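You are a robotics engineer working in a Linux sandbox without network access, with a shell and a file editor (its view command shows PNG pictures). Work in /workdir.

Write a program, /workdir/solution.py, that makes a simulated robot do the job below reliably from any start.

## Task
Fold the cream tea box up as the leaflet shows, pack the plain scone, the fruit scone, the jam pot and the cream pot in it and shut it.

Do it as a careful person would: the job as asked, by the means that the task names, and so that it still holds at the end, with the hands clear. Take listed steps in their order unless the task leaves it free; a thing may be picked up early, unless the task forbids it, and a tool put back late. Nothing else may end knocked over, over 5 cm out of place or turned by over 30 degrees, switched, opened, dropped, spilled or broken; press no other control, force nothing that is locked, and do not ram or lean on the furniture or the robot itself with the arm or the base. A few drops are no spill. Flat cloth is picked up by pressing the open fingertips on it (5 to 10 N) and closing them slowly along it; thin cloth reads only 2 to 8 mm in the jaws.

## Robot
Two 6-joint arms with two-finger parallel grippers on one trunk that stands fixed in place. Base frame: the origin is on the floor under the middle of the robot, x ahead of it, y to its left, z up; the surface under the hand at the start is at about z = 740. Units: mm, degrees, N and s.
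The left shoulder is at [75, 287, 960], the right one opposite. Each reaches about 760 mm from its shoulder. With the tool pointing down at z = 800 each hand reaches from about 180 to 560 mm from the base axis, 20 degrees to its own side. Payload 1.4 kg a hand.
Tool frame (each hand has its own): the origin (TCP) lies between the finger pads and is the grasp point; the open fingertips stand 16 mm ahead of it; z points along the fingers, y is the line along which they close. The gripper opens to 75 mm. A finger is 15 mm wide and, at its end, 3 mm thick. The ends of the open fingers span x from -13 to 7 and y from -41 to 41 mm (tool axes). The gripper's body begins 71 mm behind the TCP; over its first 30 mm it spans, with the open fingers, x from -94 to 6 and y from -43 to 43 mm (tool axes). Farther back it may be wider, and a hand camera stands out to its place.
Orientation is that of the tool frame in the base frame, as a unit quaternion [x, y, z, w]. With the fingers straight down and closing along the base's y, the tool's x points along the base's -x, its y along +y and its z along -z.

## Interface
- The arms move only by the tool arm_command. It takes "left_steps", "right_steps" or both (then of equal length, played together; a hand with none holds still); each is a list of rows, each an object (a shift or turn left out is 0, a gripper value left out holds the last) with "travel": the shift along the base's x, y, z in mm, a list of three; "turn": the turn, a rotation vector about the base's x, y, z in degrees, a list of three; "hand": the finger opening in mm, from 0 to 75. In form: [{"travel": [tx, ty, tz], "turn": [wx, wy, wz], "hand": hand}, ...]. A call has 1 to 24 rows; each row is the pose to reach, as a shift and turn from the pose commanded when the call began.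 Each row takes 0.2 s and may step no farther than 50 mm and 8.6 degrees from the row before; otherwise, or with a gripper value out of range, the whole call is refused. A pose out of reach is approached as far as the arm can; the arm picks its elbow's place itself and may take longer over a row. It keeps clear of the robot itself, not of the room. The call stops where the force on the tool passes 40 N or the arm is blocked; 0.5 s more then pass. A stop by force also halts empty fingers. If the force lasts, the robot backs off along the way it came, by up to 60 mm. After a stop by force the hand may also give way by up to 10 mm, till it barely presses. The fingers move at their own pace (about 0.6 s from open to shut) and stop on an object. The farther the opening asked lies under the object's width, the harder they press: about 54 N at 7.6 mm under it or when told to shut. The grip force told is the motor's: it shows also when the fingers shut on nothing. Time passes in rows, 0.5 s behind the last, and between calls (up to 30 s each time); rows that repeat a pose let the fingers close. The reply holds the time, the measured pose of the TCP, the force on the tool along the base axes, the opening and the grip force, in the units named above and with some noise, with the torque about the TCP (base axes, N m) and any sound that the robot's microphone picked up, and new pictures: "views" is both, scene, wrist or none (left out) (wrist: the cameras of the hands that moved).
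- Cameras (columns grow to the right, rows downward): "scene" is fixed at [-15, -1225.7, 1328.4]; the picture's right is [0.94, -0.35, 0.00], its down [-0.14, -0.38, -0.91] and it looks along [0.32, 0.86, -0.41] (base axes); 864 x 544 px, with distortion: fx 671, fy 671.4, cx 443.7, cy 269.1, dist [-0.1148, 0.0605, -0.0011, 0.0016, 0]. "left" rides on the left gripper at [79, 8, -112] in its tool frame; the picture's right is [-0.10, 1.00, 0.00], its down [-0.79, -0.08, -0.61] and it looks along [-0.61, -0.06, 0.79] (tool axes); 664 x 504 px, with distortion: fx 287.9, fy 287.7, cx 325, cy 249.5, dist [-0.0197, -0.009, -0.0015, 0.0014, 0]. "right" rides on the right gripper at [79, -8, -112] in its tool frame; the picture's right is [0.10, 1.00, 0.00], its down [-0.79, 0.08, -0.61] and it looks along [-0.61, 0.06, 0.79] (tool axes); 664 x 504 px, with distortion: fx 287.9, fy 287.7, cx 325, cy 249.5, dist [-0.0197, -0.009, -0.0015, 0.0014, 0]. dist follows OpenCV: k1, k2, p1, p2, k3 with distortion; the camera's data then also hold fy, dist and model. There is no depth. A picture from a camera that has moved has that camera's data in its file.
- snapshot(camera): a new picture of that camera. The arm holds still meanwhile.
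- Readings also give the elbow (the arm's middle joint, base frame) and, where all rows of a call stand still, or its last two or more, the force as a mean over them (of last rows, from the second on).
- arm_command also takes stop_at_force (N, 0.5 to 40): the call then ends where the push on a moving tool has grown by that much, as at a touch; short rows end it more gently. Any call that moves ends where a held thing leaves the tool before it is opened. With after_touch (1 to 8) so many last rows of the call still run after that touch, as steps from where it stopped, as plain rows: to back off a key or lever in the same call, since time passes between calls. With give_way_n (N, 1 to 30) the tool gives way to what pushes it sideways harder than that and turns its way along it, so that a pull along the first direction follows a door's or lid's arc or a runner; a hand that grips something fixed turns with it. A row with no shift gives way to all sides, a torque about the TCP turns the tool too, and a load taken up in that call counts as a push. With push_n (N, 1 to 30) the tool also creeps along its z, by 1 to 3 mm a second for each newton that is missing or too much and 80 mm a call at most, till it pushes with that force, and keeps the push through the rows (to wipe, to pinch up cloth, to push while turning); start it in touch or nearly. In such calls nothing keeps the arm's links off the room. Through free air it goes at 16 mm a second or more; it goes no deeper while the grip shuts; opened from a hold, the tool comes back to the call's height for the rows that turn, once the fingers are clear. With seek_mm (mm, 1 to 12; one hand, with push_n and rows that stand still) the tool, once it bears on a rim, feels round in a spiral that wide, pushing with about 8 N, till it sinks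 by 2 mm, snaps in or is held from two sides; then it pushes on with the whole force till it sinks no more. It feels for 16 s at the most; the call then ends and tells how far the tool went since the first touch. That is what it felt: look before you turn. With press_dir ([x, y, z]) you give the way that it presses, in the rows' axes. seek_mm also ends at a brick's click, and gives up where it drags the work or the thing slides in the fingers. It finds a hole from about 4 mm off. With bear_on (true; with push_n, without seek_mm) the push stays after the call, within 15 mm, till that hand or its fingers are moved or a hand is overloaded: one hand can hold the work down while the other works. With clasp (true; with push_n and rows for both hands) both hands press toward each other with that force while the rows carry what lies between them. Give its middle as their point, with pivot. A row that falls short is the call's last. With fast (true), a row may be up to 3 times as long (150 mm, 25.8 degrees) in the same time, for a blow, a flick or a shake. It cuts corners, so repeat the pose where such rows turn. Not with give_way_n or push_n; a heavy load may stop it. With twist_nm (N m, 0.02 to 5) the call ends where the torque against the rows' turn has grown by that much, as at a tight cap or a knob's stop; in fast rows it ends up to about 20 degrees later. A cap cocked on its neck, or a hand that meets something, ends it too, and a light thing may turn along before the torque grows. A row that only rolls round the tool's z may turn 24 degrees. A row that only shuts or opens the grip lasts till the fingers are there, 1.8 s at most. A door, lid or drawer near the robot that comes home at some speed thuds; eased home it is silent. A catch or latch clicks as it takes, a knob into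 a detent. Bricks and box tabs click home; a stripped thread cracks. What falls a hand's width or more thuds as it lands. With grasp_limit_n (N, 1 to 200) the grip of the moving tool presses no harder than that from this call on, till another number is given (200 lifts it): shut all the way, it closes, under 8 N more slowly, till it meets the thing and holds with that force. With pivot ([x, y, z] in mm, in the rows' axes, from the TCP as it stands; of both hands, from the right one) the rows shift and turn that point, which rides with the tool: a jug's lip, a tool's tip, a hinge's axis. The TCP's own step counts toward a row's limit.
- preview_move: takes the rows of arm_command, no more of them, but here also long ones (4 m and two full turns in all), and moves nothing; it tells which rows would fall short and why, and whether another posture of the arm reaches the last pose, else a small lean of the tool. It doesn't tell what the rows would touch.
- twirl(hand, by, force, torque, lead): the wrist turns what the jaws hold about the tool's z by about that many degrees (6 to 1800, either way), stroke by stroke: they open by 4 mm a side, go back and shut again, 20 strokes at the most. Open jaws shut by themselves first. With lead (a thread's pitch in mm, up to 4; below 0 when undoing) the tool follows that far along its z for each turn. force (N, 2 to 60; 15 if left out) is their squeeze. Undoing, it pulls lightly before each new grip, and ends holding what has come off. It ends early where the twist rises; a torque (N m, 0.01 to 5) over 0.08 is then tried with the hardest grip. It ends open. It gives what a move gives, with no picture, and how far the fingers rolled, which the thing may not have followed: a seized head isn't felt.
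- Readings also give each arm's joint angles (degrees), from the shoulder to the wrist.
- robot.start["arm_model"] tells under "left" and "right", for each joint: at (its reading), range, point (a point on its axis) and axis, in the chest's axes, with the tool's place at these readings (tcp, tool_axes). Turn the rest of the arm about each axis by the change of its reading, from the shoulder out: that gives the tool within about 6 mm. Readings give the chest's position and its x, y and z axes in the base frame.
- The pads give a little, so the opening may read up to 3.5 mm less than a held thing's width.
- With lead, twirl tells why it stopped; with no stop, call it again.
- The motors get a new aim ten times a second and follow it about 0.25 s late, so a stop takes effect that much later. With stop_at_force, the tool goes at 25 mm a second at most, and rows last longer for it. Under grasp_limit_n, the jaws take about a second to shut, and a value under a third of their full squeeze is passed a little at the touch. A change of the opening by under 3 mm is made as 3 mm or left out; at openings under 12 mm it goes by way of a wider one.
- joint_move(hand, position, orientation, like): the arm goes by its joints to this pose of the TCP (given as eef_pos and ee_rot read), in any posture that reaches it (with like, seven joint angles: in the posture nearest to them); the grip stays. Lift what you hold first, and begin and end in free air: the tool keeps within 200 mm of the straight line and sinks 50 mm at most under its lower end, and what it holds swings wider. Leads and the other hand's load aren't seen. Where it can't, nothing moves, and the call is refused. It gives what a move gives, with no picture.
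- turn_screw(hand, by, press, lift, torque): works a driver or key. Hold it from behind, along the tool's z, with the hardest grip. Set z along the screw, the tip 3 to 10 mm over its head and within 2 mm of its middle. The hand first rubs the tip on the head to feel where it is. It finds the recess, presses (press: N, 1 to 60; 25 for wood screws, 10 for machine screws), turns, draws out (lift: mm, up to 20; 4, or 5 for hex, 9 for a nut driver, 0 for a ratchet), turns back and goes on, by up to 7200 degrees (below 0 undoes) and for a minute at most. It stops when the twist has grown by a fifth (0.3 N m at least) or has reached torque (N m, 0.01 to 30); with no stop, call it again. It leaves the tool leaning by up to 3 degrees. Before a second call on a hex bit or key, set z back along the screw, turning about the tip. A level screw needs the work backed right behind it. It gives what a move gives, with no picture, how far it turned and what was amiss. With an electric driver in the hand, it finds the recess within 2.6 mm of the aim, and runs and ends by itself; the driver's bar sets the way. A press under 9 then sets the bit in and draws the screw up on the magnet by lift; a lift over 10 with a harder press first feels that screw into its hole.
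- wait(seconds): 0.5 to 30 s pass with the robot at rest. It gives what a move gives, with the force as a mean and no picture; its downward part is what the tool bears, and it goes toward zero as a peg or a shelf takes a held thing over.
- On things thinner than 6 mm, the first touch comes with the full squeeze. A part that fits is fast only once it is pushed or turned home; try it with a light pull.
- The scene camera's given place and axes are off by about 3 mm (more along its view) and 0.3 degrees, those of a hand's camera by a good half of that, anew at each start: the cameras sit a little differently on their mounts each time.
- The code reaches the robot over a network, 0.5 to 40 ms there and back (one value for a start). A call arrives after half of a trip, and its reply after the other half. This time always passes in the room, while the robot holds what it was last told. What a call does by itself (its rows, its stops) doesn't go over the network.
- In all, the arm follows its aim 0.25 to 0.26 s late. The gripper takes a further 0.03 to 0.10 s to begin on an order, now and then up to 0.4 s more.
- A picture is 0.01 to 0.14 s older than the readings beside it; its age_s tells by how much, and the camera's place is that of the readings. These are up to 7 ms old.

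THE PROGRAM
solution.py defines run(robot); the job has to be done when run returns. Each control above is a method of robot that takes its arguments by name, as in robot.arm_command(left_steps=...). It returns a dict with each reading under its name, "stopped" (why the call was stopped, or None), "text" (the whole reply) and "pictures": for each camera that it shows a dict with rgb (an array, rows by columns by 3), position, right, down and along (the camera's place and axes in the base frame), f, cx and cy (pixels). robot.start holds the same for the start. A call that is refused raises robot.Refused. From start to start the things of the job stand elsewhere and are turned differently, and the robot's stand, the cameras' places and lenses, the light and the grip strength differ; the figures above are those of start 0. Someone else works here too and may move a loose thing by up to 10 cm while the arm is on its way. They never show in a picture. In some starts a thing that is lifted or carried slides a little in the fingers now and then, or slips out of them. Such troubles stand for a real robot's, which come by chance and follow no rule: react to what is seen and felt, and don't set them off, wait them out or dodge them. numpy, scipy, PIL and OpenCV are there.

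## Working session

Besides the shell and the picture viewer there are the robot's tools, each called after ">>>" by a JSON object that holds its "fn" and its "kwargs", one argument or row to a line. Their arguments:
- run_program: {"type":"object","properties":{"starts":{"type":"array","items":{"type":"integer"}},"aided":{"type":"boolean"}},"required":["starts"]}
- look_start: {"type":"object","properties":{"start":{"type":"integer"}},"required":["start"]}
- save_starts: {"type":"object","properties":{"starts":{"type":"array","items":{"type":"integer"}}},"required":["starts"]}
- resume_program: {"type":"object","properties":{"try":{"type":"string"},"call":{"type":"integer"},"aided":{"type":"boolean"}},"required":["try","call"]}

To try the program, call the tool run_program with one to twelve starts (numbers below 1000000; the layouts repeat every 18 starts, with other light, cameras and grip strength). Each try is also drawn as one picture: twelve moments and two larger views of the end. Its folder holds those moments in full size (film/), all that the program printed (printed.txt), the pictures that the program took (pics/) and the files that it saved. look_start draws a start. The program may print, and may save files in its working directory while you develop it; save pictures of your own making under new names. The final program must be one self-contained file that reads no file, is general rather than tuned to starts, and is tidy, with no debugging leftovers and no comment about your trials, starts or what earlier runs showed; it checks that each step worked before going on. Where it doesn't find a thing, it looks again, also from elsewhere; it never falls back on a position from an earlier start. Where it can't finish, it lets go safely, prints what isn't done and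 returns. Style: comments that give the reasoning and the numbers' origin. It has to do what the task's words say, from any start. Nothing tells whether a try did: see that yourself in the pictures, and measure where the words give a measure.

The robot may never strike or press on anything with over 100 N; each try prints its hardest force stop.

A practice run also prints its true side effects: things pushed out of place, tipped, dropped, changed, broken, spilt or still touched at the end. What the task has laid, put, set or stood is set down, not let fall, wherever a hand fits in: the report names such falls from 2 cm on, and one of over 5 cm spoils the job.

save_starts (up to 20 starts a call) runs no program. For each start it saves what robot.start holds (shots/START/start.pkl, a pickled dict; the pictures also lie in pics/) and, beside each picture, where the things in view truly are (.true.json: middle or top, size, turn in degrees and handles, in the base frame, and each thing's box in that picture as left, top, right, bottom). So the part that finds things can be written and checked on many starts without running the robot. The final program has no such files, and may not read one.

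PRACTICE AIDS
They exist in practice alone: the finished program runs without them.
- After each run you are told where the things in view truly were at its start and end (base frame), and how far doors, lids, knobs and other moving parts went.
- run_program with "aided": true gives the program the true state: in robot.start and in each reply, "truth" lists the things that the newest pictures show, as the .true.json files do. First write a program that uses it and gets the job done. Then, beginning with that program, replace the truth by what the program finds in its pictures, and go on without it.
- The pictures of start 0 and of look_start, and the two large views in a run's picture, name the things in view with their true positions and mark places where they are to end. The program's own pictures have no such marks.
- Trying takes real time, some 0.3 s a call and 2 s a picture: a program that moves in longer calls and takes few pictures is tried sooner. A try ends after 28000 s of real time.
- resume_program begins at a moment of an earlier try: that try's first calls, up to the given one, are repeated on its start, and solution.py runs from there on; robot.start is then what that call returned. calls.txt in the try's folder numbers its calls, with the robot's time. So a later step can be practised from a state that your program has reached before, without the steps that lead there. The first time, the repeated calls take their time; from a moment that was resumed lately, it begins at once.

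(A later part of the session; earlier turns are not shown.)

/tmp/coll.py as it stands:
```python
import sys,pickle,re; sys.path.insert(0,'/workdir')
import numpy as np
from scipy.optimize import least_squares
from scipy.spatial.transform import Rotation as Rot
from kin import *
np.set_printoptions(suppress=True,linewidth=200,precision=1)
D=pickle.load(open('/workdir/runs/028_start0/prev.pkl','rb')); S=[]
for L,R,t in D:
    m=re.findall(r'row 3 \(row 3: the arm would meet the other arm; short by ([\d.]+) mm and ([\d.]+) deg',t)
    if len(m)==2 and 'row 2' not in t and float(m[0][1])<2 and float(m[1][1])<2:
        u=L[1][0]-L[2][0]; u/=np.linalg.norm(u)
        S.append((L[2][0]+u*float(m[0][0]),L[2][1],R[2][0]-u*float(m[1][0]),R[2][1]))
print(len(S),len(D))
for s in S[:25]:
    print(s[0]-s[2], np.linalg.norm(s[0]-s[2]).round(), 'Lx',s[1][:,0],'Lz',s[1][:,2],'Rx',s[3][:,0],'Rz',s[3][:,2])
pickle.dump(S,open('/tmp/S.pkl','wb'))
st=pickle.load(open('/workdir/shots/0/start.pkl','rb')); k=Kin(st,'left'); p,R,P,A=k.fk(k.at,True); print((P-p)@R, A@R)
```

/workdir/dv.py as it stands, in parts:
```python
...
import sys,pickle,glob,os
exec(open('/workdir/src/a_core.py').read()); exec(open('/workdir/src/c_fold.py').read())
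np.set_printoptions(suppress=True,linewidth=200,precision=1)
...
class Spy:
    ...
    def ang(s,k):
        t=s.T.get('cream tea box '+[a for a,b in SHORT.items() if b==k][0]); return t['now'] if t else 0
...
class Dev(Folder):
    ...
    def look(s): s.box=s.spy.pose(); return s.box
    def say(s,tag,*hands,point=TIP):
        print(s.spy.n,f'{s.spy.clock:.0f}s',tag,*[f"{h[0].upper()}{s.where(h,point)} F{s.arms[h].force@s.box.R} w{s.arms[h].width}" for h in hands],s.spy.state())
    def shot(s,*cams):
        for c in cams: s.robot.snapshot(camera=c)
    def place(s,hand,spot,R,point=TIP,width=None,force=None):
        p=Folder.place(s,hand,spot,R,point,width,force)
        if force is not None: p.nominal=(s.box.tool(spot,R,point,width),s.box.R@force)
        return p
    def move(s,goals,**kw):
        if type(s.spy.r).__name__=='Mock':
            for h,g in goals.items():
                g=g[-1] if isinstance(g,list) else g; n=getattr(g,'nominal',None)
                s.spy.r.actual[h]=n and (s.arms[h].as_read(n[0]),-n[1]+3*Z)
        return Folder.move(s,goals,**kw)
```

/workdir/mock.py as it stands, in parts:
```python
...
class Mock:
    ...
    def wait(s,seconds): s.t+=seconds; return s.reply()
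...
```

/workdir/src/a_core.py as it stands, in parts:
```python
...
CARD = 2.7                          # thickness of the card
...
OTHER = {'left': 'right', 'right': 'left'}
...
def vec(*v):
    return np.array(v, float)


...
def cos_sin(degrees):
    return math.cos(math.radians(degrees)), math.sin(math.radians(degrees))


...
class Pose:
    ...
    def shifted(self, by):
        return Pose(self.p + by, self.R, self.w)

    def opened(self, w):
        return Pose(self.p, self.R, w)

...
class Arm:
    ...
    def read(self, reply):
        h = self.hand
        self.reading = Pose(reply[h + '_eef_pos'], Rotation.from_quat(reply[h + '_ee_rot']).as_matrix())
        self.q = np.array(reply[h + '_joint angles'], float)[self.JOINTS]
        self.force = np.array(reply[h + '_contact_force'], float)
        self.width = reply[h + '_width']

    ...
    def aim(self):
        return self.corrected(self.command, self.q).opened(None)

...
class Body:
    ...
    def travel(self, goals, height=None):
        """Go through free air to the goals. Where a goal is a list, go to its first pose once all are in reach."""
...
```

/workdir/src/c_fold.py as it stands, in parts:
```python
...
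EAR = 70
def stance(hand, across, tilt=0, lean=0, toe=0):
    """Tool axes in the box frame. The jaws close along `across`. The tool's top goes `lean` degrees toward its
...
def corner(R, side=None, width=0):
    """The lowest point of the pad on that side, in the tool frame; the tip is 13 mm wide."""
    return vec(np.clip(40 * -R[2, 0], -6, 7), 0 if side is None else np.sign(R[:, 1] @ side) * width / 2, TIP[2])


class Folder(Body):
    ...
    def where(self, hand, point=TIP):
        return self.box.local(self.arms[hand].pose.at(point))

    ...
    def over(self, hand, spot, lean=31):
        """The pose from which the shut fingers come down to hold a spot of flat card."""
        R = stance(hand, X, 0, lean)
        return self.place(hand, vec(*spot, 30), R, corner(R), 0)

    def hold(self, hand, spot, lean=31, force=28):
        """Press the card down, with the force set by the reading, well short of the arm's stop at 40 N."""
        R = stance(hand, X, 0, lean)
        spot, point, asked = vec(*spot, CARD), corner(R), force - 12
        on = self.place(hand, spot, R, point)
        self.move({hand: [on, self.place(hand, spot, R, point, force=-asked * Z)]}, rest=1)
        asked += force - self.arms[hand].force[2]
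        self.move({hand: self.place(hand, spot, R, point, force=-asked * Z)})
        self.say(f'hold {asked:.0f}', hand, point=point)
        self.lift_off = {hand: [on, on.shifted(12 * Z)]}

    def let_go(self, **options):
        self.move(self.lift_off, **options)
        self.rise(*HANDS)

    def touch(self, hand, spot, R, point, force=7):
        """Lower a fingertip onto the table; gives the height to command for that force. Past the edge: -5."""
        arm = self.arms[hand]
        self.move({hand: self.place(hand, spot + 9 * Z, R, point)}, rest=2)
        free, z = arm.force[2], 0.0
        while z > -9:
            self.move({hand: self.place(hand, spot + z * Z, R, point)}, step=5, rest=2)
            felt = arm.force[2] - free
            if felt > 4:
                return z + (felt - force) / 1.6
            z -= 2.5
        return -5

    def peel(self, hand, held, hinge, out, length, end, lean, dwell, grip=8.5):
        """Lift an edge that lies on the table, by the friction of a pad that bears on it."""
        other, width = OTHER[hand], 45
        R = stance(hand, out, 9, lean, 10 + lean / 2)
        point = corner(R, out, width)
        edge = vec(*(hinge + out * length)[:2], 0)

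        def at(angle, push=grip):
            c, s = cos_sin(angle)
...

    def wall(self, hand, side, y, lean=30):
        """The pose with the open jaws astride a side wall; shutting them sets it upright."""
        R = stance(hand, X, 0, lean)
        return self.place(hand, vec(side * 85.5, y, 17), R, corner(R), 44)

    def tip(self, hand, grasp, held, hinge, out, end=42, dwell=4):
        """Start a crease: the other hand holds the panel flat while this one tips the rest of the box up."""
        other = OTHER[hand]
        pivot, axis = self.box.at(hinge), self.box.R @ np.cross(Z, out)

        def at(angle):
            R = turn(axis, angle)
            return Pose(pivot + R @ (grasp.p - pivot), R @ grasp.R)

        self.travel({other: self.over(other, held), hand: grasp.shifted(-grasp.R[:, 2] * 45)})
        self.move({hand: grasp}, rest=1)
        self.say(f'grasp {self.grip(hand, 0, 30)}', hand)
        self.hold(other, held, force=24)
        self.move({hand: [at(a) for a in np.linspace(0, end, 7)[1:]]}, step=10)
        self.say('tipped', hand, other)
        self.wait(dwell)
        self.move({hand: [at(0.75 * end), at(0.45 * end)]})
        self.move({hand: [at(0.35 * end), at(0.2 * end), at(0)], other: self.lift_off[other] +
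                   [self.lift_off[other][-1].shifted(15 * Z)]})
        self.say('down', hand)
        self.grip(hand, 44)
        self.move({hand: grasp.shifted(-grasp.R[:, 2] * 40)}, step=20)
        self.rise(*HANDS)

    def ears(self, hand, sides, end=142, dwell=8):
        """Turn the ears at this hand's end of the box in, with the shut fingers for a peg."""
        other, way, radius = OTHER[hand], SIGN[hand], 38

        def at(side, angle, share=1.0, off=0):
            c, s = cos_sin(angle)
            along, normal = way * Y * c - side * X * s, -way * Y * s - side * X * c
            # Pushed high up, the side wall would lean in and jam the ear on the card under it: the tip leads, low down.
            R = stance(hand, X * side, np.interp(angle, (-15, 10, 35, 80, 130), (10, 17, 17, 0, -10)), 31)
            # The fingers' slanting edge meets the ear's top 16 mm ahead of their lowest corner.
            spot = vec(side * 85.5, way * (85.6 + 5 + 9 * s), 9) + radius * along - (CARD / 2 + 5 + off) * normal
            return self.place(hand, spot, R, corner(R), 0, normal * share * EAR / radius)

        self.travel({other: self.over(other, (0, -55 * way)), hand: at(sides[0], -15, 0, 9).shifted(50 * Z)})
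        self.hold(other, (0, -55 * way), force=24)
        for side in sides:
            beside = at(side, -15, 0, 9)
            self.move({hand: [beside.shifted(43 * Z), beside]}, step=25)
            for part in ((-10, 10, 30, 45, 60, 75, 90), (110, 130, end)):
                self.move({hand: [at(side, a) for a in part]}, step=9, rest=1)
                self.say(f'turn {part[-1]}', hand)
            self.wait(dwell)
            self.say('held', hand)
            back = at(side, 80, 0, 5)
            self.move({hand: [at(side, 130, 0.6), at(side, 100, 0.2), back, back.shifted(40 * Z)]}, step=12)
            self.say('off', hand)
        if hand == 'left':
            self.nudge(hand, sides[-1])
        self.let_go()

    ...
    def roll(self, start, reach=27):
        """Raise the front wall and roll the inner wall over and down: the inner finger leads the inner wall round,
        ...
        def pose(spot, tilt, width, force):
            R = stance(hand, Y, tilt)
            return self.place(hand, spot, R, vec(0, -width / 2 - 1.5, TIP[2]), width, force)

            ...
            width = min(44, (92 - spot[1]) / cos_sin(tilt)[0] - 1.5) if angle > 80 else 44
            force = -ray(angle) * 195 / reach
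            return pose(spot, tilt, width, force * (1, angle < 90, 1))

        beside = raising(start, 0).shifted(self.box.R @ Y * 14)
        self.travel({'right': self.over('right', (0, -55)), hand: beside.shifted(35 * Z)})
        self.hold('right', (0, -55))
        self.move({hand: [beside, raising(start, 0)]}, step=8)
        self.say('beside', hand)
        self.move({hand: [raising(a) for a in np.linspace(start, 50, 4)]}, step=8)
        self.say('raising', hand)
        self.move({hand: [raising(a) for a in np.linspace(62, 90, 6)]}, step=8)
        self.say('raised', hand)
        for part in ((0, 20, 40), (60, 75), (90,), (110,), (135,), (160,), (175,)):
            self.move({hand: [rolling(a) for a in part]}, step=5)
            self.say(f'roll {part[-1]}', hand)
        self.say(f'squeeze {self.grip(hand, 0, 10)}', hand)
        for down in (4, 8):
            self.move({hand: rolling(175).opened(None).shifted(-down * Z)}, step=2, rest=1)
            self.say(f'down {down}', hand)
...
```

>>> {"fn": "resume_program", "kwargs": {
  "try": "046_start0",
  "call": 54,
  "aided": true
}}

```text
start 0: the program ran to its end; ended at 232 s after 42 calls; force stops 0; side effects: none; picture: runs/053_start0/film.png
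truly, at the start (base frame, mm): cream tea box middle [443.0, 8.0, 741.0], turned 176.0 degrees; plain scone middle [447.0, 347.0, 760.0], turned 157.0 degrees; cream tea box inside top [442.0, 6.0, 743.0], turned 176.0 degrees; fruit scone middle [530.0, 312.0, 760.0], turned -163.0 degrees; jam pot middle [465.0, -460.0, 760.0], turned 110.0 degrees; cream pot middle [380.0, -490.0, 759.0], turned 110.0 degrees; cream tea box right back ear middle [330.0, -95.0, 741.0], turned to 0.0 degrees (shut 90.0, open 0.0); cream tea box right lid wing middle [333.0, -205.0, 741.0], turned to 0.0 degrees (shut 90.0, open 0.0); cream tea box right front ear middle [344.0, 127.0, 741.0], turned to -0.0 degrees (shut 90.0, open 0.0); cream tea box right side middle [337.0, 15.0, 741.0], turned to 0.0 degrees (shut 90.0, open 0.0); cream tea box lid middle [429.0, -208.0, 741.0], turned to 0.0 degrees (shut 90.0, open 0.0); cream tea box back wall middle [436.0, -103.0, 741.0], turned to -0.0 degrees (shut 90.0, open 0.0); cream tea box front wall middle [450.0, 118.0, 741.0], turned to -0.0 degrees (shut 90.0, open 0.0); cream tea box wall top middle [451.0, 143.0, 741.0], turned to 0.0 degrees (shut 90.0, open 0.0); cream tea box lid flap middle [423.0, -309.0, 741.0], turned to 0.0 degrees (shut 90.0, open 0.0); cream tea box inner wall middle [453.0, 168.0, 741.0], turned to 0.0 degrees (shut 90.0, open 0.0)
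truly, at the end (base frame, mm): cream tea box middle [389.0, 25.0, 742.0], turned -178.0 degrees; plain scone middle [447.0, 347.0, 760.0], turned 157.0 degrees; cream tea box inside top [389.0, 23.0, 743.0], turned -178.0 degrees; fruit scone middle [530.0, 312.0, 760.0], turned -163.0 degrees; jam pot middle [465.0, -460.0, 760.0], turned 110.0 degrees; cream pot middle [380.0, -490.0, 759.0], turned 110.0 degrees; cream tea box left front ear middle [475.0, 140.0, 764.0], turned to -15.3 degrees (shut 90.0, open 0.0); cream tea box left side middle [471.0, 28.0, 763.0], turned to 95.6 degrees (shut 90.0, open 0.0); cream tea box back wall middle [393.0, -86.0, 742.0], turned to 0.4 degrees (shut 90.0, open 0.0); cream tea box right back ear middle [304.0, -88.0, 762.0], turned to -0.9 degrees (shut 90.0, open 0.0); cream tea box left back ear middle [491.0, -75.0, 764.0], turned to -43.0 degrees (shut 90.0, open 0.0); cream tea box right side middle [301.0, 22.0, 763.0], turned to 78.4 degrees (shut 90.0, open 0.0); cream tea box front wall middle [386.0, 136.0, 742.0], turned to -0.0 degrees (shut 90.0, open 0.0); cream tea box wall top middle [385.0, 160.0, 742.0], turned to -0.0 degrees (shut 90.0, open 0.0); cream tea box right front ear middle [325.0, 112.0, 768.0], turned to 82.5 degrees (shut 90.0, open 0.0); cream tea box inner wall middle [384.0, 185.0, 742.0], turned to 0.1 degrees (shut 90.0, open 0.0)
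truly, parts that move: cream tea box right back ear turns from 90 (shut) to 0 (open) degrees: 0 at the start, -1 to 0 on the way, -0.9 at the end; cream tea box right lid wing turns from 90 (shut) to 0 (open) degrees: 0 at the start, 0 to 1.4 on the way, 1.3 at the end; cream tea box right front ear turns from 90 (shut) to 0 (open) degrees: -0 at the start, -1 to 139.7 on the way, 82.5 at the end; cream tea box right side turns from 90 (shut) to 0 (open) degrees: 0 at the start, 0 to 110.3 on the way, 78.4 at the end; cream tea box lid turns from 90 (shut) to 0 (open) degrees: 0 at the start, -0.5 to 0 on the way, -0.5 at the end; cream tea box back wall turns from 90 (shut) to 0 (open) degrees: -0 at the start, -0 to 0.5 on the way, 0.4 at the end; cream tea box front wall turns from 90 (shut) to 0 (open) degrees: -0 at the start, -0 to 0.3 on the way, -0 at the end; cream tea box wall top turns from 90 (shut) to 0 (open) degrees: 0 at the start, 0 to 0 on the way, -0 at the end
7  0.7] w59.9 R[-39.2 -63.9  -5.7] F[ 1.4 -0.3 26.3] w0.0 box[395.  24.] 0.6 RS=81 LS=116
7 135s swept L[51.7 62.8 23.1] F[4.2 2.  8.7] w59.9 R[-39.2 -63.9  -5.7] F[-0.1 -1.1 26.5] w0.0 box[395.  24.] 0.6 RS=81 LS=141 LFE=-12 LBE=-12
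8 138s pressed L[41.5 64.4 11.2] F[ 7.7  0.4 10.5] w60.3 box[395.  24.] 0.6 RS=81 LS=158 LFE=-69 LBE=-69
9 148s held L[40.6 64.6 10.7] F[ 6.1  0.7 11. ] w60.1 box[395.  24.] 1.1 RS=81 LS=160 LFE=-76 LBE=-76
10 151s off L[109.2  59.3  32.7] F[-3.6  1.  -0.2] w59.8 box[395.  24.] 1.1 RS=81 LS=96 LFE=-43 LBE=-43
16 159s hold 25 L[-9.4 63.4 -4.8] F[ 2.3  0.5 25.5] w0.0 box[394.  25.] 1.1 RS=81 LS=96 LFE=-43 LBE=-43
18 162s push R[-69.1 -56.4  37.9] F[-4.2 -1.2 -0.2] w60.3 L[20.4 63.6 -5.9] F[ 0.9 -0.6 25.4] w0.0 box[394.  25.] 1.1 RS=110 LS=96 LFE=-43 LBE=-43
19 165s swept R[-42.1 -62.2  24.2] F[ 1.   2.3 -0.5] w60.1 L[20.3 63.5 -5.8] F[ 1.5 -1.  24.7] w0.0 box[394.  25.] 1.1 RS=81 LS=96 LFE=-43 LBE=-43
20 166s pressed R[-29.6 -70.9  16.9] F[-0.2  0.1 -1.1] w60.1 box[394.  25.] 1.1 RS=81 LS=96 LFE=-43 LBE=-43
21 177s held R[-30.  -71.   16.6] F[-0.1  0.1  0.6] w60.1 box[394.  25.] 1.1 RS=81 LS=96 LFE=-43 LBE=-43
22 179s off R[-100.3  -59.6   32.2] F[ 3.5  1.  -2.1] w60.1 box[394.  25.] 1.1 RS=57 LS=96 LFE=-43 LBE=-43?
24 182s near box[391.  24.] 1.1 RS=65 LS=95 LFE=-43 LBE=-43
28 187s hold 20 R[ -9.8 -62.5  -4.9] F[-0.4 -0.5 25.6] w0.0 box[391.  24.] 1.1 RS=65 LS=95 LFE=-43? LBE=-43
30 192s turn 90 L[-45.1  94.4  16.1] F[-1.4  1.1  1.8] w0.0 box[391.  24.] 1.1 RS=92 LS=95 RFE=87 LFE=-43 LBE=-43
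31 194s turn 142 L[-60.5  62.6  15.5] F[0.7 1.1 2.1] w0.0 box[391.  24.] 1.1 RS=79 LS=95 RFE=139 LFE=-43 LBE=-43
32 202s held L[-60.7  62.5  15.3] F[0.1 0.4 0.6] w0.0 box[391.  24.] 1.1 RS=79 LS=95 RFE=140 LFE=-43 LBE=-43
33 204s off L[-48.1 109.3  53.6] F[ 0.   0.3 -1.9] w0.0 box[391.  24.] 1.1 RS=78 LS=95 RFE=83 LFE=-43 LBE=-43
35 211s turn 90 L[109.9 109.2  31.8] F[ 7.3 10.8 11.5] w0.0 box[390.  24.] 1.1 RS=78 LS=82 RFE=82 LFE=-39 LBE=-43
36 213s turn 142 L[76.1 59.5 22. ] F[-1.2  1.9  1.3] w0.0 box[390.  24.] 1.1 RS=78 LS=116 RFE=82 LFE=-34 LBE=-43
37 221s held L[76.1 59.4 22. ] F[-0.9  1.   2.3] w0.0 box[390.  24.] 1.1 RS=78 LS=116 RFE=82 LFE=-34 LBE=-43
38 224s off L[ 51.3 110.2  54.2] F[ 1.1 -0.8 -1.5] w0.0 box[389.  25.] 1.7 RS=78 LS=96 RFE=82 LFE=-15 LBE=-43
39 227s nudge L[84.6 59.2 26.3] F[ 4.8 -0.5 -1.5] w0.0 box[389.  25.] 1.7 RS=78 LS=96 RFE=82 LFE=-15 LBE=-43
42 232s ears box[389.  25.] 1.7 RS=78 LS=96 RFE=82 LFE=-15 LBE=-43
```

```bash
cd /workdir
cat > solution.py <<'E'
def run(robot):
    exec(open('/workdir/dv.py').read(),globals())
    d=Dev(robot); hand,other,out,length='right','left',-X,211; hinge=vec(84,-20,1.35); edge=vec(-127,-20,0); held=(104,55)
    def setup(tilt,toe,lean=25):
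        R=stance(hand,out,tilt,lean,toe); return R,corner(R,out,45)
    R,point=setup(9,22)
    d.travel({other:d.over(other,held),hand:d.place(hand,edge+out*6+30*Z,R,point,45)}); d.hold(other,held)
    z=d.touch(hand,edge+out*6,R,point); print('z',z)
    def at(a,N):
        c,s=cos_sin(a); along,normal=out*c+Z*s,Z*c-out*s
        return d.place(hand,edge+(along-out)*length+Z*(z+5),R,point,force=normal*1.3*min(1,a/10)-along*N)
    def st(): 
        t=d.spy.T['cream tea box']; return f"{d.where(hand,point)[[0,2]]} N{d.arms[hand].force[0]:.0f} a{d.spy.ang('LS'):.1f} w{d.spy.ang('LW'):.0f}|"
    for N,step,tilt,toe in ((6,2,9,22),(6,9,9,22),(3.5,3,9,22),(8.5,3,9,22),(6,3,5,22),(6,3,15,22),(6,3,9,8),(4.5,9,9,22)):
        R,point=setup(tilt,toe)
        d.move({hand:[d.place(hand,edge+out*7+Z*10,R,point),d.place(hand,edge+out*6+Z*z,R,point)]})
        d.move({hand:[d.place(hand,edge+Z*z,R,point,force=-out*N*k) for k in (0,.5,1)]},rest=1); log=[st()]
        d.move({hand:d.place(hand,edge+Z*(z+12),R,point,force=-out*N)},step=1.2); log.append(st())
        for a in (8,14): d.move({hand:at(a,N)},step=step); log.append(st())
        print(N,step,tilt,toe,*log)
        d.move({hand:[at(14,0).shifted(out*15),d.place(hand,edge+out*15+Z*25,R,point)]},step=15)
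E
python3 mock.py 397 26 -1 2>&1 | grep -v '^[0-9]'
```

```text
z -5
worst [18. 37.  3.] time 101.8
```

>>> {"fn": "resume_program", "kwargs": {
  "try": "036_start0",
  "call": 4,
  "aided": true
}}

```text
start 0: the program ran to its end; ended at 112 s after 56 calls; force stops 0; side effects: tea carton left side is still touched; picture: runs/054_start0/film.png
truly, at the start (base frame, mm): cream tea box middle [443.0, 8.0, 741.0], turned 176.0 degrees; plain scone middle [447.0, 347.0, 760.0], turned 157.0 degrees; cream tea box inside top [442.0, 6.0, 743.0], turned 176.0 degrees; fruit scone middle [530.0, 312.0, 760.0], turned -163.0 degrees; jam pot middle [465.0, -460.0, 760.0], turned 110.0 degrees; cream pot middle [380.0, -490.0, 759.0], turned 110.0 degrees; cream tea box right back ear middle [330.0, -95.0, 741.0], turned to 0.0 degrees (shut 90.0, open 0.0); cream tea box right lid wing middle [333.0, -205.0, 741.0], turned to 0.0 degrees (shut 90.0, open 0.0); cream tea box right front ear middle [344.0, 127.0, 741.0], turned to -0.0 degrees (shut 90.0, open 0.0); cream tea box right side middle [337.0, 15.0, 741.0], turned to 0.0 degrees (shut 90.0, open 0.0); cream tea box lid middle [429.0, -208.0, 741.0], turned to 0.0 degrees (shut 90.0, open 0.0); cream tea box back wall middle [436.0, -103.0, 741.0], turned to -0.0 degrees (shut 90.0, open 0.0); cream tea box front wall middle [450.0, 118.0, 741.0], turned to -0.0 degrees (shut 90.0, open 0.0); cream tea box wall top middle [451.0, 143.0, 741.0], turned to 0.0 degrees (shut 90.0, open 0.0); cream tea box lid flap middle [423.0, -309.0, 741.0], turned to 0.0 degrees (shut 90.0, open 0.0); cream tea box inner wall middle [453.0, 168.0, 741.0], turned to 0.0 degrees (shut 90.0, open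 0.0)
truly, at the end (base frame, mm): cream tea box middle [399.0, 24.0, 742.0], turned 180.0 degrees; plain scone middle [447.0, 347.0, 760.0], turned 157.0 degrees; cream tea box inside top [399.0, 22.0, 743.0], turned 180.0 degrees; fruit scone middle [530.0, 312.0, 760.0], turned -163.0 degrees; jam pot middle [465.0, -460.0, 760.0], turned 110.0 degrees; cream pot middle [380.0, -490.0, 759.0], turned 110.0 degrees; cream tea box right side middle [293.0, 25.0, 742.0], turned to 0.9 degrees (shut 90.0, open 0.0); cream tea box left front ear middle [505.0, 136.0, 742.0], turned to 1.1 degrees (shut 90.0, open 0.0); cream tea box left side middle [504.0, 23.0, 741.0], turned to -0.0 degrees (shut 90.0, open 0.0); cream tea box right back ear middle [292.0, -85.0, 742.0], turned to -0.2 degrees (shut 90.0, open 0.0); cream tea box front wall middle [400.0, 135.0, 742.0], turned to 0.6 degrees (shut 90.0, open 0.0); cream tea box wall top middle [400.0, 160.0, 742.0], turned to -0.0 degrees (shut 90.0, open 0.0); cream tea box right front ear middle [294.0, 138.0, 742.0], turned to -0.2 degrees (shut 90.0, open 0.0); cream tea box inner wall middle [400.0, 184.0, 742.0], turned to -0.0 degrees (shut 90.0, open 0.0); cream tea box back wall middle [398.0, -87.0, 742.0], turned to -0.0 degrees (shut 90.0, open 0.0); cream tea box left back ear middle [503.0, -87.0, 742.0], turned to 0.4 degrees (shut 90.0, open 0.0)
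truly, parts that move: cream tea box right back ear turns from 90 (shut) to 0 (open) degrees: 0 at the start, -0.3 to 0.1 on the way, -0.2 at the end; cream tea box right lid wing turns from 90 (shut) to 0 (open) degrees: 0 at the start, 0 to 0.4 on the way, 0.4 at the end; cream tea box right front ear turns from 90 (shut) to 0 (open) degrees: -0 at the start, -0.3 to 0.1 on the way, -0.2 at the end; cream tea box right side turns from 90 (shut) to 0 (open) degrees: 0 at the start, -0.1 to 3 on the way, 0.9 at the end; cream tea box lid turns from 90 (shut) to 0 (open) degrees: 0 at the start, 0 to 0 on the way, -0 at the end; cream tea box back wall turns from 90 (shut) to 0 (open) degrees: -0 at the start, -0.1 to 4 on the way, -0 at the end; cream tea box front wall turns from 90 (shut) to 0 (open) degrees: -0 at the start, -0 to 1.8 on the way, 0.6 at the end; cream tea box wall top turns from 90 (shut) to 0 (open) degrees: 0 at the start, 0 to 0 on the way, -0 at the end
4 15s hold 25 L[94.4 60.9 -9.3] F[ 1.9  0.2 26. ] w0.0 box[397.  26.] -1.1 
z -4.6875
6 2 9 22 [-122.7   -0.7] N-6 a-0.1 w0| [-122.     7.6] N-6 a2.0 w0| [-119.7   30.5] N-5 a7.9 w0| [-115.3   52.5] N-6 a13.5 w0|
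6 9 9 22 [-122.6   -0.8] N-7 a-0.0 w0| [-121.9    7.5] N-7 a2.0 w0| [-119.7   30.4] N-6 a8.0 w0| [-115.7   51. ] N-6 a13.4 w0|
3.5 3 9 22 [-129.6   -1. ] N-6 a-0.0 w0| [-123.3    6.3] N-4 a1.6 w0| [-120.9   30.2] N-4 a8.0 w0| [-116.6   52.1] N-2 a13.7 w0|
8.5 3 9 22 [-120.8   -0.3] N-12 a-0.0 w0| [-120.4    9.3] N-8 a2.3 w0| [-118.    31.3] N-8 a8.2 w0| [-113.4   52.7] N-9 a13.9 w0|
6 3 5 22 [-122.4   -1.1] N-8 a0.0 w0| [-121.4    7.5] N-6 a2.1 w0| [-119.3   30.9] N-6 a8.3 w0| [-114.7   51.8] N-6 a13.8 w0|
6 3 15 22 [-120.9   -0.5] N-9 a-0.1 w0| [-121.     8.5] N-5 a2.0 w0| [-118.7   31. ] N-6 a8.0 w0| [-114.5   52.5] N-4 a13.6 w0|
6 3 9 8 [-120.8   -0.2] N-7 a-0.1 w0| [-120.7    8.5] N-5 a2.2 w0| [-118.5   30.6] N-6 a7.8 w0| [-114.2   53. ] N-5 a13.7 w0|
4.5 9 9 22 [-121.6   -0.5] N-4 a-0.1 w0| [-121.7    7.8] N-3 a2.0 w0| [-119.2   31.2] N-4 a8.2 w0| [-115.    51.3] N-6 a13.5 w0|
```

```bash
cd /workdir; python3 - <<'E'
s=open('solution.py').read()
s=s[:s.index("    for N,step")]+'''    for N,step,tilt,toe in ((6,5,9,22),(5,9,15,22)):
        R,point=setup(tilt,toe)
        d.move({hand:[d.place(hand,edge+out*7+Z*10,R,point),d.place(hand,edge+out*6+Z*z,R,point)]})
        d.move({hand:[d.place(hand,edge+Z*z,R,point,force=-out*N*k) for k in (0,.5,1)]},rest=1); log=[st()]
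        d.move({hand:d.place(hand,edge+Z*(z+12),R,point,force=-out*N)},step=1.2); log.append(st())
        print(N,step,tilt,toe,*log)
        for a in (14,19,24,29,35,42): d.move({hand:at(a,N)},step=step); d.say(f'{a}',hand,point=point)
        d.wait(3)
        d.move({hand:[at(30,N),at(18,3),at(10,0).shifted(out*15),d.place(hand,edge+out*15+Z*25,R,point)]},step=15); d.say('off')
'''
open('solution.py','w').write(s)
E
python3 mock.py 397 26 -1 2>&1 | grep -v '^[0-9]'
```

```text
z -5
worst [18. 37.  3.] time 51.80000000000001
```

>>> {"fn": "resume_program", "kwargs": {
  "try": "036_start0",
  "call": 4,
  "aided": true
}}

```text
start 0: the program ran to its end; ended at 60 s after 29 calls; force stops 0; side effects: tea carton right side is still touched; tea carton left side is still touched; picture: runs/055_start0/film.png
truly, at the start (base frame, mm): cream tea box middle [443.0, 8.0, 741.0], turned 176.0 degrees; plain scone middle [447.0, 347.0, 760.0], turned 157.0 degrees; cream tea box inside top [442.0, 6.0, 743.0], turned 176.0 degrees; fruit scone middle [530.0, 312.0, 760.0], turned -163.0 degrees; jam pot middle [465.0, -460.0, 760.0], turned 110.0 degrees; cream pot middle [380.0, -490.0, 759.0], turned 110.0 degrees; cream tea box right back ear middle [330.0, -95.0, 741.0], turned to 0.0 degrees (shut 90.0, open 0.0); cream tea box right lid wing middle [333.0, -205.0, 741.0], turned to 0.0 degrees (shut 90.0, open 0.0); cream tea box right front ear middle [344.0, 127.0, 741.0], turned to -0.0 degrees (shut 90.0, open 0.0); cream tea box right side middle [337.0, 15.0, 741.0], turned to 0.0 degrees (shut 90.0, open 0.0); cream tea box lid middle [429.0, -208.0, 741.0], turned to 0.0 degrees (shut 90.0, open 0.0); cream tea box back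 wall middle [436.0, -103.0, 741.0], turned to -0.0 degrees (shut 90.0, open 0.0); cream tea box front wall middle [450.0, 118.0, 741.0], turned to -0.0 degrees (shut 90.0, open 0.0); cream tea box wall top middle [451.0, 143.0, 741.0], turned to 0.0 degrees (shut 90.0, open 0.0); cream tea box lid flap middle [423.0, -309.0, 741.0], turned to 0.0 degrees (shut 90.0, open 0.0); cream tea box inner wall middle [453.0, 168.0, 741.0], turned to 0.0 degrees (shut 90.0, open 0.0)
truly, at the end (base frame, mm): cream tea box middle [399.0, 26.0, 757.0], turned 179.0 degrees; plain scone middle [447.0, 347.0, 760.0], turned 157.0 degrees; cream tea box inside top [399.0, 24.0, 759.0], turned 179.0 degrees; fruit scone middle [530.0, 312.0, 760.0], turned -163.0 degrees; jam pot middle [465.0, -460.0, 760.0], turned 110.0 degrees; cream pot middle [380.0, -490.0, 759.0], turned 110.0 degrees; cream tea box right side middle [295.0, 28.0, 777.0], turned to 1.2 degrees (shut 90.0, open 0.0); cream tea box left front ear middle [506.0, 136.0, 742.0], turned to 1.3 degrees (shut 90.0, open 0.0); cream tea box left side middle [503.0, 23.0, 741.0], turned to 10.8 degrees (shut 90.0, open 0.0); cream tea box right back ear middle [293.0, -82.0, 777.0], turned to -0.1 degrees (shut 90.0, open 0.0); cream tea box front wall middle [402.0, 136.0, 758.0], turned to 2.7 degrees (shut 90.0, open 0.0); cream tea box wall top middle [403.0, 161.0, 759.0], turned to -0.0 degrees (shut 90.0, open 0.0); cream tea box right front ear middle [298.0, 141.0, 777.0], turned to -0.2 degrees (shut 90.0, open 0.0); cream tea box inner wall middle [403.0, 186.0, 760.0], turned to -0.0 degrees (shut 90.0, open 0.0); cream tea box back wall middle [396.0, -85.0, 758.0], turned to 2.1 degrees (shut 90.0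, open 0.0); cream tea box left back ear middle [500.0, -87.0, 742.0], turned to 0.3 degrees (shut 90.0, open 0.0)
truly, parts that move: cream tea box right back ear turns from 90 (shut) to 0 (open) degrees: 0 at the start, -0.1 to 0.1 on the way, -0.1 at the end; cream tea box right lid wing turns from 90 (shut) to 0 (open) degrees: 0 at the start, 0 to 0.4 on the way, 0.4 at the end; cream tea box right front ear turns from 90 (shut) to 0 (open) degrees: -0 at the start, -0.2 to -0 on the way, -0.2 at the end; cream tea box right side turns from 90 (shut) to 0 (open) degrees: 0 at the start, 0 to 4.1 on the way, 1.2 at the end; cream tea box lid turns from 90 (shut) to 0 (open) degrees: 0 at the start, 0 to 0 on the way, -0 at the end; cream tea box back wall turns from 90 (shut) to 0 (open) degrees: -0 at the start, -0 to 11.5 on the way, 2.1 at the end; cream tea box front wall turns from 90 (shut) to 0 (open) degrees: -0 at the start, -0 to 3.4 on the way, 2.7 at the end; cream tea box wall top turns from 90 (shut) to 0 (open) degrees: 0 at the start, 0 to 0 on the way, -0 at the end
4 15s hold 25 L[94.3 60.9 -9.3] F[ 1.6 -0.5 25.3] w0.0 box[397.  26.] -1.1 
z -4.1875
6 5 9 22 [-122.6   -0.6] N-6 a-0.0 w0| [-122.     8.6] N-5 a2.2 w0|
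11 27s 14 R[-115.6  -20.3   52.2] F[-5.7 -1.3 -1.6] w45.7 box[400.  26.] -1.2 z762 tilt14 RS=3 LS=14 FW=2 BW=4
12 28s 19 R[-110.1  -20.4   70. ] F[-5.4 -1.2 -0.4] w45.7 box[402.  25.] -1.2 z768 tilt19 RS=4 LS=18 FW=2 BW=5
13 29s 24 R[-103.6  -21.    86.4] F[-8.3 -2.6 -0.6] w45.7 box[405.  25.] -1.2 z775 tilt24 RS=4 LS=23 FW=3 BW=7
14 31s 29 R[-94.7 -20.7 103.7] F[-7.  -1.2  0.3] w45.7 box[408.  25.] -1.3 z782 tilt29 RS=4 LS=29 FW=3 BW=8
15 32s 35 R[-83.4 -21.  121.5] F[-5.9 -2.3  1.3] w45.5 box[413.  25.] -1.4 z789 tilt35 RS=4 LS=34 FW=3 BW=10
16 34s 42 R[-48.4 -15.7 144.5] F[-2.3 -1.9 -1.1] w45.2 box[397.  26.] -1.1 z747 tilt4 LS=4
18 40s off box[397.  26.] -1.1 z747 tilt4 LS=4
5 9 15 22 [-122.    -0.5] N-8 a2.4 w0| [-121.5    8.4] N-4 a4.6 w0|
22 48s 14 R[-112.7  -20.5   53.4] F[-4.6 -3.2 -1.4] w45.5 box[401.  25.] -1.2 z766 tilt17 LS=17 FW=2 BW=5
23 49s 19 R[-106.5  -20.4   71.5] F[-4.4  0.  -0.8] w45.5 box[404.  25.] -1.2 z773 tilt22 LS=22 FW=3 BW=6
24 50s 24 R[-98.8 -20.4  88.1] F[-4.5  1.3 -2.2] w45.5 box[407.  25.] -1.3 z780 tilt27 RS=2 LS=27 FW=3 BW=8
25 51s 29 R[-89.5 -20.5 104.5] F[-4.2 -0.4 -2. ] w45.5 box[410.  25.] -1.3 z786 tilt32 RS=3 LS=32 FW=3 BW=9
26 52s 35 R[-77.3 -20.6 122.1] F[-4.7 -1.6 -3.2] w45.4 box[415.  25.] -1.5 z793 tilt38 RS=4 LS=37 FW=3 BW=11
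27 53s 42 R[-59.8 -18.7 142.8] F[-4.5 -1.  -1.1] w45.4 box[422.  26.] -2.4 z802 tilt45 RS=4 LS=44 FW=3 BW=12
29 60s off box[399.  26.] -1.2 z757 tilt11 LS=11 FW=3 BW=2
```

```bash
cd /workdir
python3 - <<'E'
s=open('src/c_fold.py').read()
a=s.index("    def peel(self"); b=s.index("    def wall(self")
new='''    def peel(self):
        """Start the far side's crease. Nothing can get under flat card, and a pad that bears on an edge lifts only
        2 or 3 N before it slips. So the far side is held down and the near edge lifted: a lever of 211 mm."""
        hand, held, edge, length, width, push = 'right', (104, 55), vec(-127, -20, 0), 211, 45, 5.5

        def at(angle, tilt, force=push, z=5, off=0):
            R, (c, s) = stance(hand, -X, tilt, 25, 22), cos_sin(angle)
            along, normal = Z * s - X * c, Z * c + X * s
            return self.place(hand, edge + X * length + along * (length + off) + Z * (floor + z), R,
                              corner(R, -X, width), width, normal * min(1.3, angle / 8, force) - along * force)

        floor = 0
        self.travel({'left': self.over('left', held), hand: at(0, 9, 0, 30, 6)})
        self.hold('left', held)
        floor = self.touch(hand, at(0, 9, 0, 0, 6))
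        # The first pass, with the edge on the very tip, holds to about 33 degrees. It leaves the edge a little
        # in the air, so that a later pass gets further under it.
        for end, tilt in ((30, 9), (44, 15), (44, 15), (44, 15)):
            self.move({hand: [at(0, tilt, 0, 15, 8), at(0, tilt, 0, 0, 6)]})
            self.move({hand: [at(0, tilt, push * k, 0) for k in (0, 0.5, 1)]}, rest=1)
            # The tip sticks to the table short of the edge until it is nearly unloaded, so the start is slow.
            self.move({hand: at(0, tilt, z=12)}, step=1.5)
            self.move({hand: [at(a, tilt) for a in np.linspace(5, end, 6)]}, step=9)
            self.wait(3)
            # A finger that has lost the edge goes on to its command, some 25 mm further in.
            slipped = np.linalg.norm(self.arms[hand].pose.p - self.arms[hand].aim.p) < 9
            self.say(f'peeled {np.linalg.norm(self.arms[hand].pose.p - self.arms[hand].aim.p):.0f}', hand)
            self.move({hand: [at(0.7 * end, tilt), at(0.45 * end, tilt, push / 2), at(0.25 * end, tilt, 0, off=18)]},
                      step=18)
            if end > 40 and not slipped:
                break
        self.let_go(step=4)

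    def sweep(self, hand, held, hinge, out, length, start, end, press=0, lean=33, dwell=10):
        """Fold a panel whose edge stands off the table: a pad bears on the edge and pushes it up and over."""
        other, width, stiff = OTHER[hand], 60, 195 / length
        R = stance(hand, out, 10, lean)
        point = corner(R, out, width)
        r = length - 12
        depth = np.clip(length * cos_sin(start)[1] - 2, 5, 12)     # of the fingertip under the edge

        def at(angle, share=1.0):
            c, s = cos_sin(angle)
            along, normal = out * c + Z * s, Z * c - out * s
            if angle < 90:
                spot = hinge + out * (length * c + CARD / 2 * s) + Z * min(length * s - depth, r)
                force = stiff * (Z * np.clip((1 - 1.3 * s) / c, 0, 1) - out * np.interp(angle, (50, 90), (1.3, 1)))
            else:
                spot = hinge + r * along - normal * CARD / 2
                force = normal * (stiff * np.interp(angle, (90, 120), (1, length / r)) +
                                  np.interp(angle, (132, 143), (0, press)))
            # A crease that has been folded before is soft until it is back where it was then.
            soft = np.clip((angle - start + 10) / (0.67 * start), 0.3, 1) if start > 35 else 1
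            return self.place(hand, spot, R, point, force=force * share * soft)

        beside = at(start, 0).shifted(self.box.R @ out * 9)
        self.travel({other: self.over(other, held), hand: beside.shifted(30 * Z).opened(width)})
        self.hold(other, held)
        self.move({hand: [beside, at(start, 0), at(start + 2)]}, step=8)
        self.move({hand: [at(a) for a in np.linspace(start + 10, end, 10)]}, step=6)
        self.wait(dwell)
        self.say('held', hand, point=point)
        self.move({hand: [at(end * 0.85, 0.6), at(end * 0.7, 0.3), at(end * 0.55, 0).shifted(self.box.R @ out * 12)]})
        self.let_go()

'''
s=s[:a]+new+s[b:]
a=s.index("    def touch(self"); b=s.index("    def peel(self")
s=s[:a]+'''    def touch(self, hand, pose, force=7):
        """Lower a hand to a pose on the table; gives the height to add for that force. Past the table's edge: -5."""
        arm = self.arms[hand]
        self.move({hand: pose.shifted(9 * Z)}, rest=2)
        free = arm.force[2]
        for z in np.arange(0, -9, -2.5):
            self.move({hand: pose.shifted(z * Z)}, step=5, rest=2)
            if arm.force[2] - free > 4:
                return z + (arm.force[2] - free - force) / 1.6
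        return -5

'''+s[b:]
s=s.replace("way * (85.6 + 5 + 9 * s)","way * (90.6 + min(9 * s, 25 * s))").replace("at(sides[0], -15, 0, 9)","at(sides[0], -45, 0, 9)").replace("beside = at(side, -15, 0, 9)","beside = at(side, -45, 0, 9)").replace("((-10, 10, 30, 45, 60, 75, 90), (110, 130, end))","((-30, -10, 10, 30, 50, 70, 90, 110, 130, end),)").replace("(-15, 10, 35, 80, 130), (10,","(-45, 0, 35, 80, 130), (5,").replace("            self.say('held', hand)\n            back","            back")
s=s.replace("normal * share * EAR / radius","normal * share * np.interp(angle, (-30, 10), (0, EAR / radius))")
s=s.replace("        self.say('tipped', hand, other)\n","").replace("        self.say('down', hand)\n","").replace("        self.say(f'hold {asked:.0f}', hand, point=point)\n","").replace("        self.say('beside', hand)\n","").replace("        self.say('raising', hand)\n","")
open('src/c_fold.py','w').write(s)
E
cat > solution.py <<'E'
def run(robot):
    exec(open('/workdir/dv.py').read(),globals())
    d=Dev(robot); A=lambda k,m=0:max(m,d.spy.ang(k)); real=type(robot).__name__!='Mock'
    d.peel(); d.look(); d.say('A')
    d.sweep('left',(0,-55),vec(84,60,CARD/2),X,43,A('LS',12),145,4.5); d.look(); d.say('far')
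    d.tip('left',d.wall('left',1,45),(-104,-50),vec(-84,0,CARD/2),-X,46); d.look(); d.say('B')
    d.sweep('right',(0,55),vec(-84,-60,CARD/2),-X,43,A('RS',12),145,4.5); d.look(); d.say('near')
    d.ears('left',(-1,1)); d.look(); d.say('ears')
    if real and min(A('LFE'),A('RFE'))<70: return
    d.tip('right',d.wall('right',-1,-62,34),(5,112),vec(0,89,CARD/2),Y,33); d.look(); d.say('tipped')
    if real and A('FW')<8: return
    d.roll(A('FW',10)); d.look(); d.say('rolled'); d.shot('scene')
E
python3 mock.py 397 26 -1 2>&1 | grep -v '^[0-9]'
```

```text
   ! 58 arm_command ['MOCK row 3 apart/trunk/margin [ -3. 136.  51.] at left[355.  97. 820.] right[342. -32. 826.]']
worst [-3. 38.  3.] time 223.20000000000007
```

>>> {"fn": "resume_program", "kwargs": {
  "try": "036_start0",
  "call": 4,
  "aided": true
}}

```text
start 0: the program ran to its end; ended at 279 s after 121 calls; force stops 0; side effects: none; picture: runs/056_start0/film.png
truly, at the start (base frame, mm): cream tea box middle [443.0, 8.0, 741.0], turned 176.0 degrees; plain scone middle [447.0, 347.0, 760.0], turned 157.0 degrees; cream tea box inside top [442.0, 6.0, 743.0], turned 176.0 degrees; fruit scone middle [530.0, 312.0, 760.0], turned -163.0 degrees; jam pot middle [465.0, -460.0, 760.0], turned 110.0 degrees; cream pot middle [380.0, -490.0, 759.0], turned 110.0 degrees; cream tea box right back ear middle [330.0, -95.0, 741.0], turned to 0.0 degrees (shut 90.0, open 0.0); cream tea box right lid wing middle [333.0, -205.0, 741.0], turned to 0.0 degrees (shut 90.0, open 0.0); cream tea box right front ear middle [344.0, 127.0, 741.0], turned to -0.0 degrees (shut 90.0, open 0.0); cream tea box right side middle [337.0, 15.0, 741.0], turned to 0.0 degrees (shut 90.0, open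 0.0); cream tea box lid middle [429.0, -208.0, 741.0], turned to 0.0 degrees (shut 90.0, open 0.0); cream tea box back wall middle [436.0, -103.0, 741.0], turned to -0.0 degrees (shut 90.0, open 0.0); cream tea box front wall middle [450.0, 118.0, 741.0], turned to -0.0 degrees (shut 90.0, open 0.0); cream tea box wall top middle [451.0, 143.0, 741.0], turned to 0.0 degrees (shut 90.0, open 0.0); cream tea box lid flap middle [423.0, -309.0, 741.0], turned to 0.0 degrees (shut 90.0, open 0.0); cream tea box inner wall middle [453.0, 168.0, 741.0], turned to 0.0 degrees (shut 90.0, open 0.0)
truly, at the end (base frame, mm): cream tea box middle [398.0, 26.0, 742.0], turned 179.0 degrees; plain scone middle [447.0, 347.0, 760.0], turned 157.0 degrees; cream tea box inside top [398.0, 25.0, 743.0], turned 179.0 degrees; fruit scone middle [530.0, 312.0, 760.0], turned -163.0 degrees; jam pot middle [465.0, -460.0, 760.0], turned 110.0 degrees; cream pot middle [380.0, -490.0, 759.0], turned 110.0 degrees; cream tea box inner wall middle [399.0, 125.0, 795.0], turned to 36.7 degrees (shut 90.0, open 0.0); cream tea box wall top middle [400.0, 142.0, 778.0], turned to 53.2 degrees (shut 90.0, open 0.0); cream tea box front wall middle [399.0, 129.0, 758.0], turned to 50.8 degrees (shut 90.0, open 0.0); cream tea box right front ear middle [340.0, 115.0, 765.0], turned to 85.9 degrees (shut 90.0, open 0.0); cream tea box left front ear middle [457.0, 113.0, 764.0], turned to 87.2 degrees (shut 90.0, open 0.0); cream tea box back wall middle [397.0, -84.0, 742.0], turned to -0.0 degrees (shut 90.0, open 0.0); cream tea box right back ear middle [308.0, -82.0, 763.0], turned to -6.1 degrees (shut 90.0, open 0.0); cream tea box left back ear middle [487.0, -84.0, 763.0], turned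 to -12.9 degrees (shut 90.0, open 0.0); cream tea box right side middle [312.0, 28.0, 763.0], turned to 84.7 degrees (shut 90.0, open 0.0); cream tea box left side middle [483.0, 25.0, 763.0], turned to 87.2 degrees (shut 90.0, open 0.0)
truly, parts that move: cream tea box right back ear turns from 90 (shut) to 0 (open) degrees: 0 at the start, -17.9 to 1.6 on the way, -6.1 at the end; cream tea box right lid wing turns from 90 (shut) to 0 (open) degrees: 0 at the start, 0 to 3.6 on the way, 1.3 at the end; cream tea box right front ear turns from 90 (shut) to 0 (open) degrees: -0 at the start, -17.9 to 144.9 on the way, 85.9 at the end; cream tea box right side turns from 90 (shut) to 0 (open) degrees: 0 at the start, 0 to 142.4 on the way, 84.7 at the end; cream tea box lid turns from 90 (shut) to 0 (open) degrees: 0 at the start, -0.3 to 0 on the way, -0.3 at the end; cream tea box back wall turns from 90 (shut) to 0 (open) degrees: -0 at the start, -1.7 to 13.8 on the way, -0 at the end; cream tea box front wall turns from 90 (shut) to 0 (open) degrees: -0 at the start, -0 to 90.7 on the way, 50.8 at the end; cream tea box wall top turns from 90 (shut) to 0 (open) degrees: 0 at the start, 0 to 97.9 on the way, 53.2 at the end
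.3 17. ] F[ 0.4 -0.4  0.7] w0.0 box[398.  23.] -0.6 RS=82 LS=83 RFE=86 LFE=148 RBE=-6 LBE=-13
80 213s off L[ 49.9 111.3  50.4] F[-0.2  0.2 -1.8] w0.0 box[398.  23.] -0.6 RS=82 LS=82 RFE=86 LFE=87 RBE=-6 LBE=-13
81 216s nudge L[90.1 58.5 26.1] F[ 4.3  0.6 -1.4] w0.0 box[398.  23.] -0.6 RS=82 LS=92 RFE=86 LFE=87 RBE=-6 LBE=-13
84 221s ears box[398.  23.] -0.6 RS=82 LS=87 RFE=86 LFE=87 RBE=-6 LBE=-13
88 227s grasp 2.2 R[-84.3 -55.8  21.5] F[-0.7  0.1 -0.3] w2.2 box[399.  25.] -1.1 RS=89 LS=87 RFE=86 LFE=87 RBE=-6 LBE=-13?
97 245s tipped box[398.  25.] -0.6 RS=85 LS=87 RFE=85 LFE=87 RBE=-6 LBE=-13? FW=12
104 258s raised L[  0.  103.4  72.1] F[-2.1  1.8 -0.4] w44.1 box[398.  25.] -0.6 RS=84 LS=87 RFE=90 LFE=90 RBE=-6 LBE=-13 FW=90 WT=7 IW=6
105 260s roll 40 L[ 0.2 82.6 64.3] F[0.3 1.9 4.2] w44.3 box[398.  25.] -0.6 RS=84 LS=87 RFE=92 LFE=91 RBE=-6 LBE=-13 FW=91 WT=29 IW=13
106 261s roll 75 L[ 0.7 73.2 47.2] F[ 0.8 -0.6  4.8] w44.5 box[398.  25.] -0.6 RS=84 LS=87 RFE=96 LFE=92 RBE=-6 LBE=-13 FW=91 WT=60 IW=13
107 262s roll 90 L[ 0.6 74.1 39.8] F[ 0.3 -1.   5.2] w36.5 box[398.  25.] -0.6 RS=87 LS=88 RFE=97 LFE=92 RBE=-6 LBE=-13 FW=90 WT=77 IW=12
108 263s roll 110 L[-0.2 74.3 29.3] F[-2.5  0.4  4.4] w36.5 box[398.  25.] -0.6 RS=90 LS=90 RFE=93 LFE=91 RBE=-6 LBE=-13 FW=89 WT=97 IW=12
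109 264s roll 135 L[-0.6 75.4 24.7] F[-0.8  0.5  7. ] w29.9 box[398.  25.] -0.6 RS=90 LS=90 RFE=92 LFE=90 RBE=-6 LBE=-13 FW=90 WT=98 IW=29
110 265s roll 160 L[-0.7 79.7 21.7] F[-2.   2.6  7.8] w20.3 box[398.  25.] -0.6 RS=90 LS=90 RFE=91 LFE=90 RBE=-6 LBE=-13 FW=90 WT=98 IW=53
111 266s roll 175 L[-0.7 81.2 21.5] F[1.6 1.  9.7] w16.7 box[398.  25.] -0.6 RS=90 LS=90 RFE=90 LFE=90 RBE=-6 LBE=-13 FW=89 WT=94 IW=65
112 268s squeeze 16.9 L[-0.6 81.3 21.6] F[-1.6  2.1  7.8] w16.9 box[398.  25.] -0.6 RS=90 LS=90 RFE=90 LFE=90 RBE=-6 LBE=-13 FW=89 WT=94 IW=65
113 269s down 4 L[-0.8 82.3 20.9] F[ 3.7 -2.6 17. ] w16.9 box[398.  25.] -0.6 RS=90 LS=90 RFE=90 LFE=90 RBE=-6 LBE=-13 FW=89 WT=94 IW=65
114 270s down 8 L[-1.5 81.7 20.3] F[ 0.2  1.4 22.4] w16.9 box[398.  25.] -0.6 RS=90 LS=90 RFE=90 LFE=90 RBE=-6 LBE=-13 FW=89 WT=94 IW=65
115 271s squeeze 16.7 L[-1.4 81.7 20.4] F[-1.1  2.5 21.5] w16.7 box[398.  25.] -0.6 RS=90 LS=90 RFE=90 LFE=90 RBE=-6 LBE=-13 FW=89 WT=94 IW=65
118 275s open L[-0.1 81.2 22.7] F[-0.3  0.7  2.6] w49.7 box[398.  25.] -0.6 RS=89 LS=89 RFE=89 LFE=89 RBE=-6 LBE=-13 FW=86 WT=83 IW=50
120 278s rolled box[398.  26.] -0.6 RS=85 LS=87 RFE=86 LFE=87 RBE=-6 LBE=-13 FW=51 WT=53 IW=37
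```

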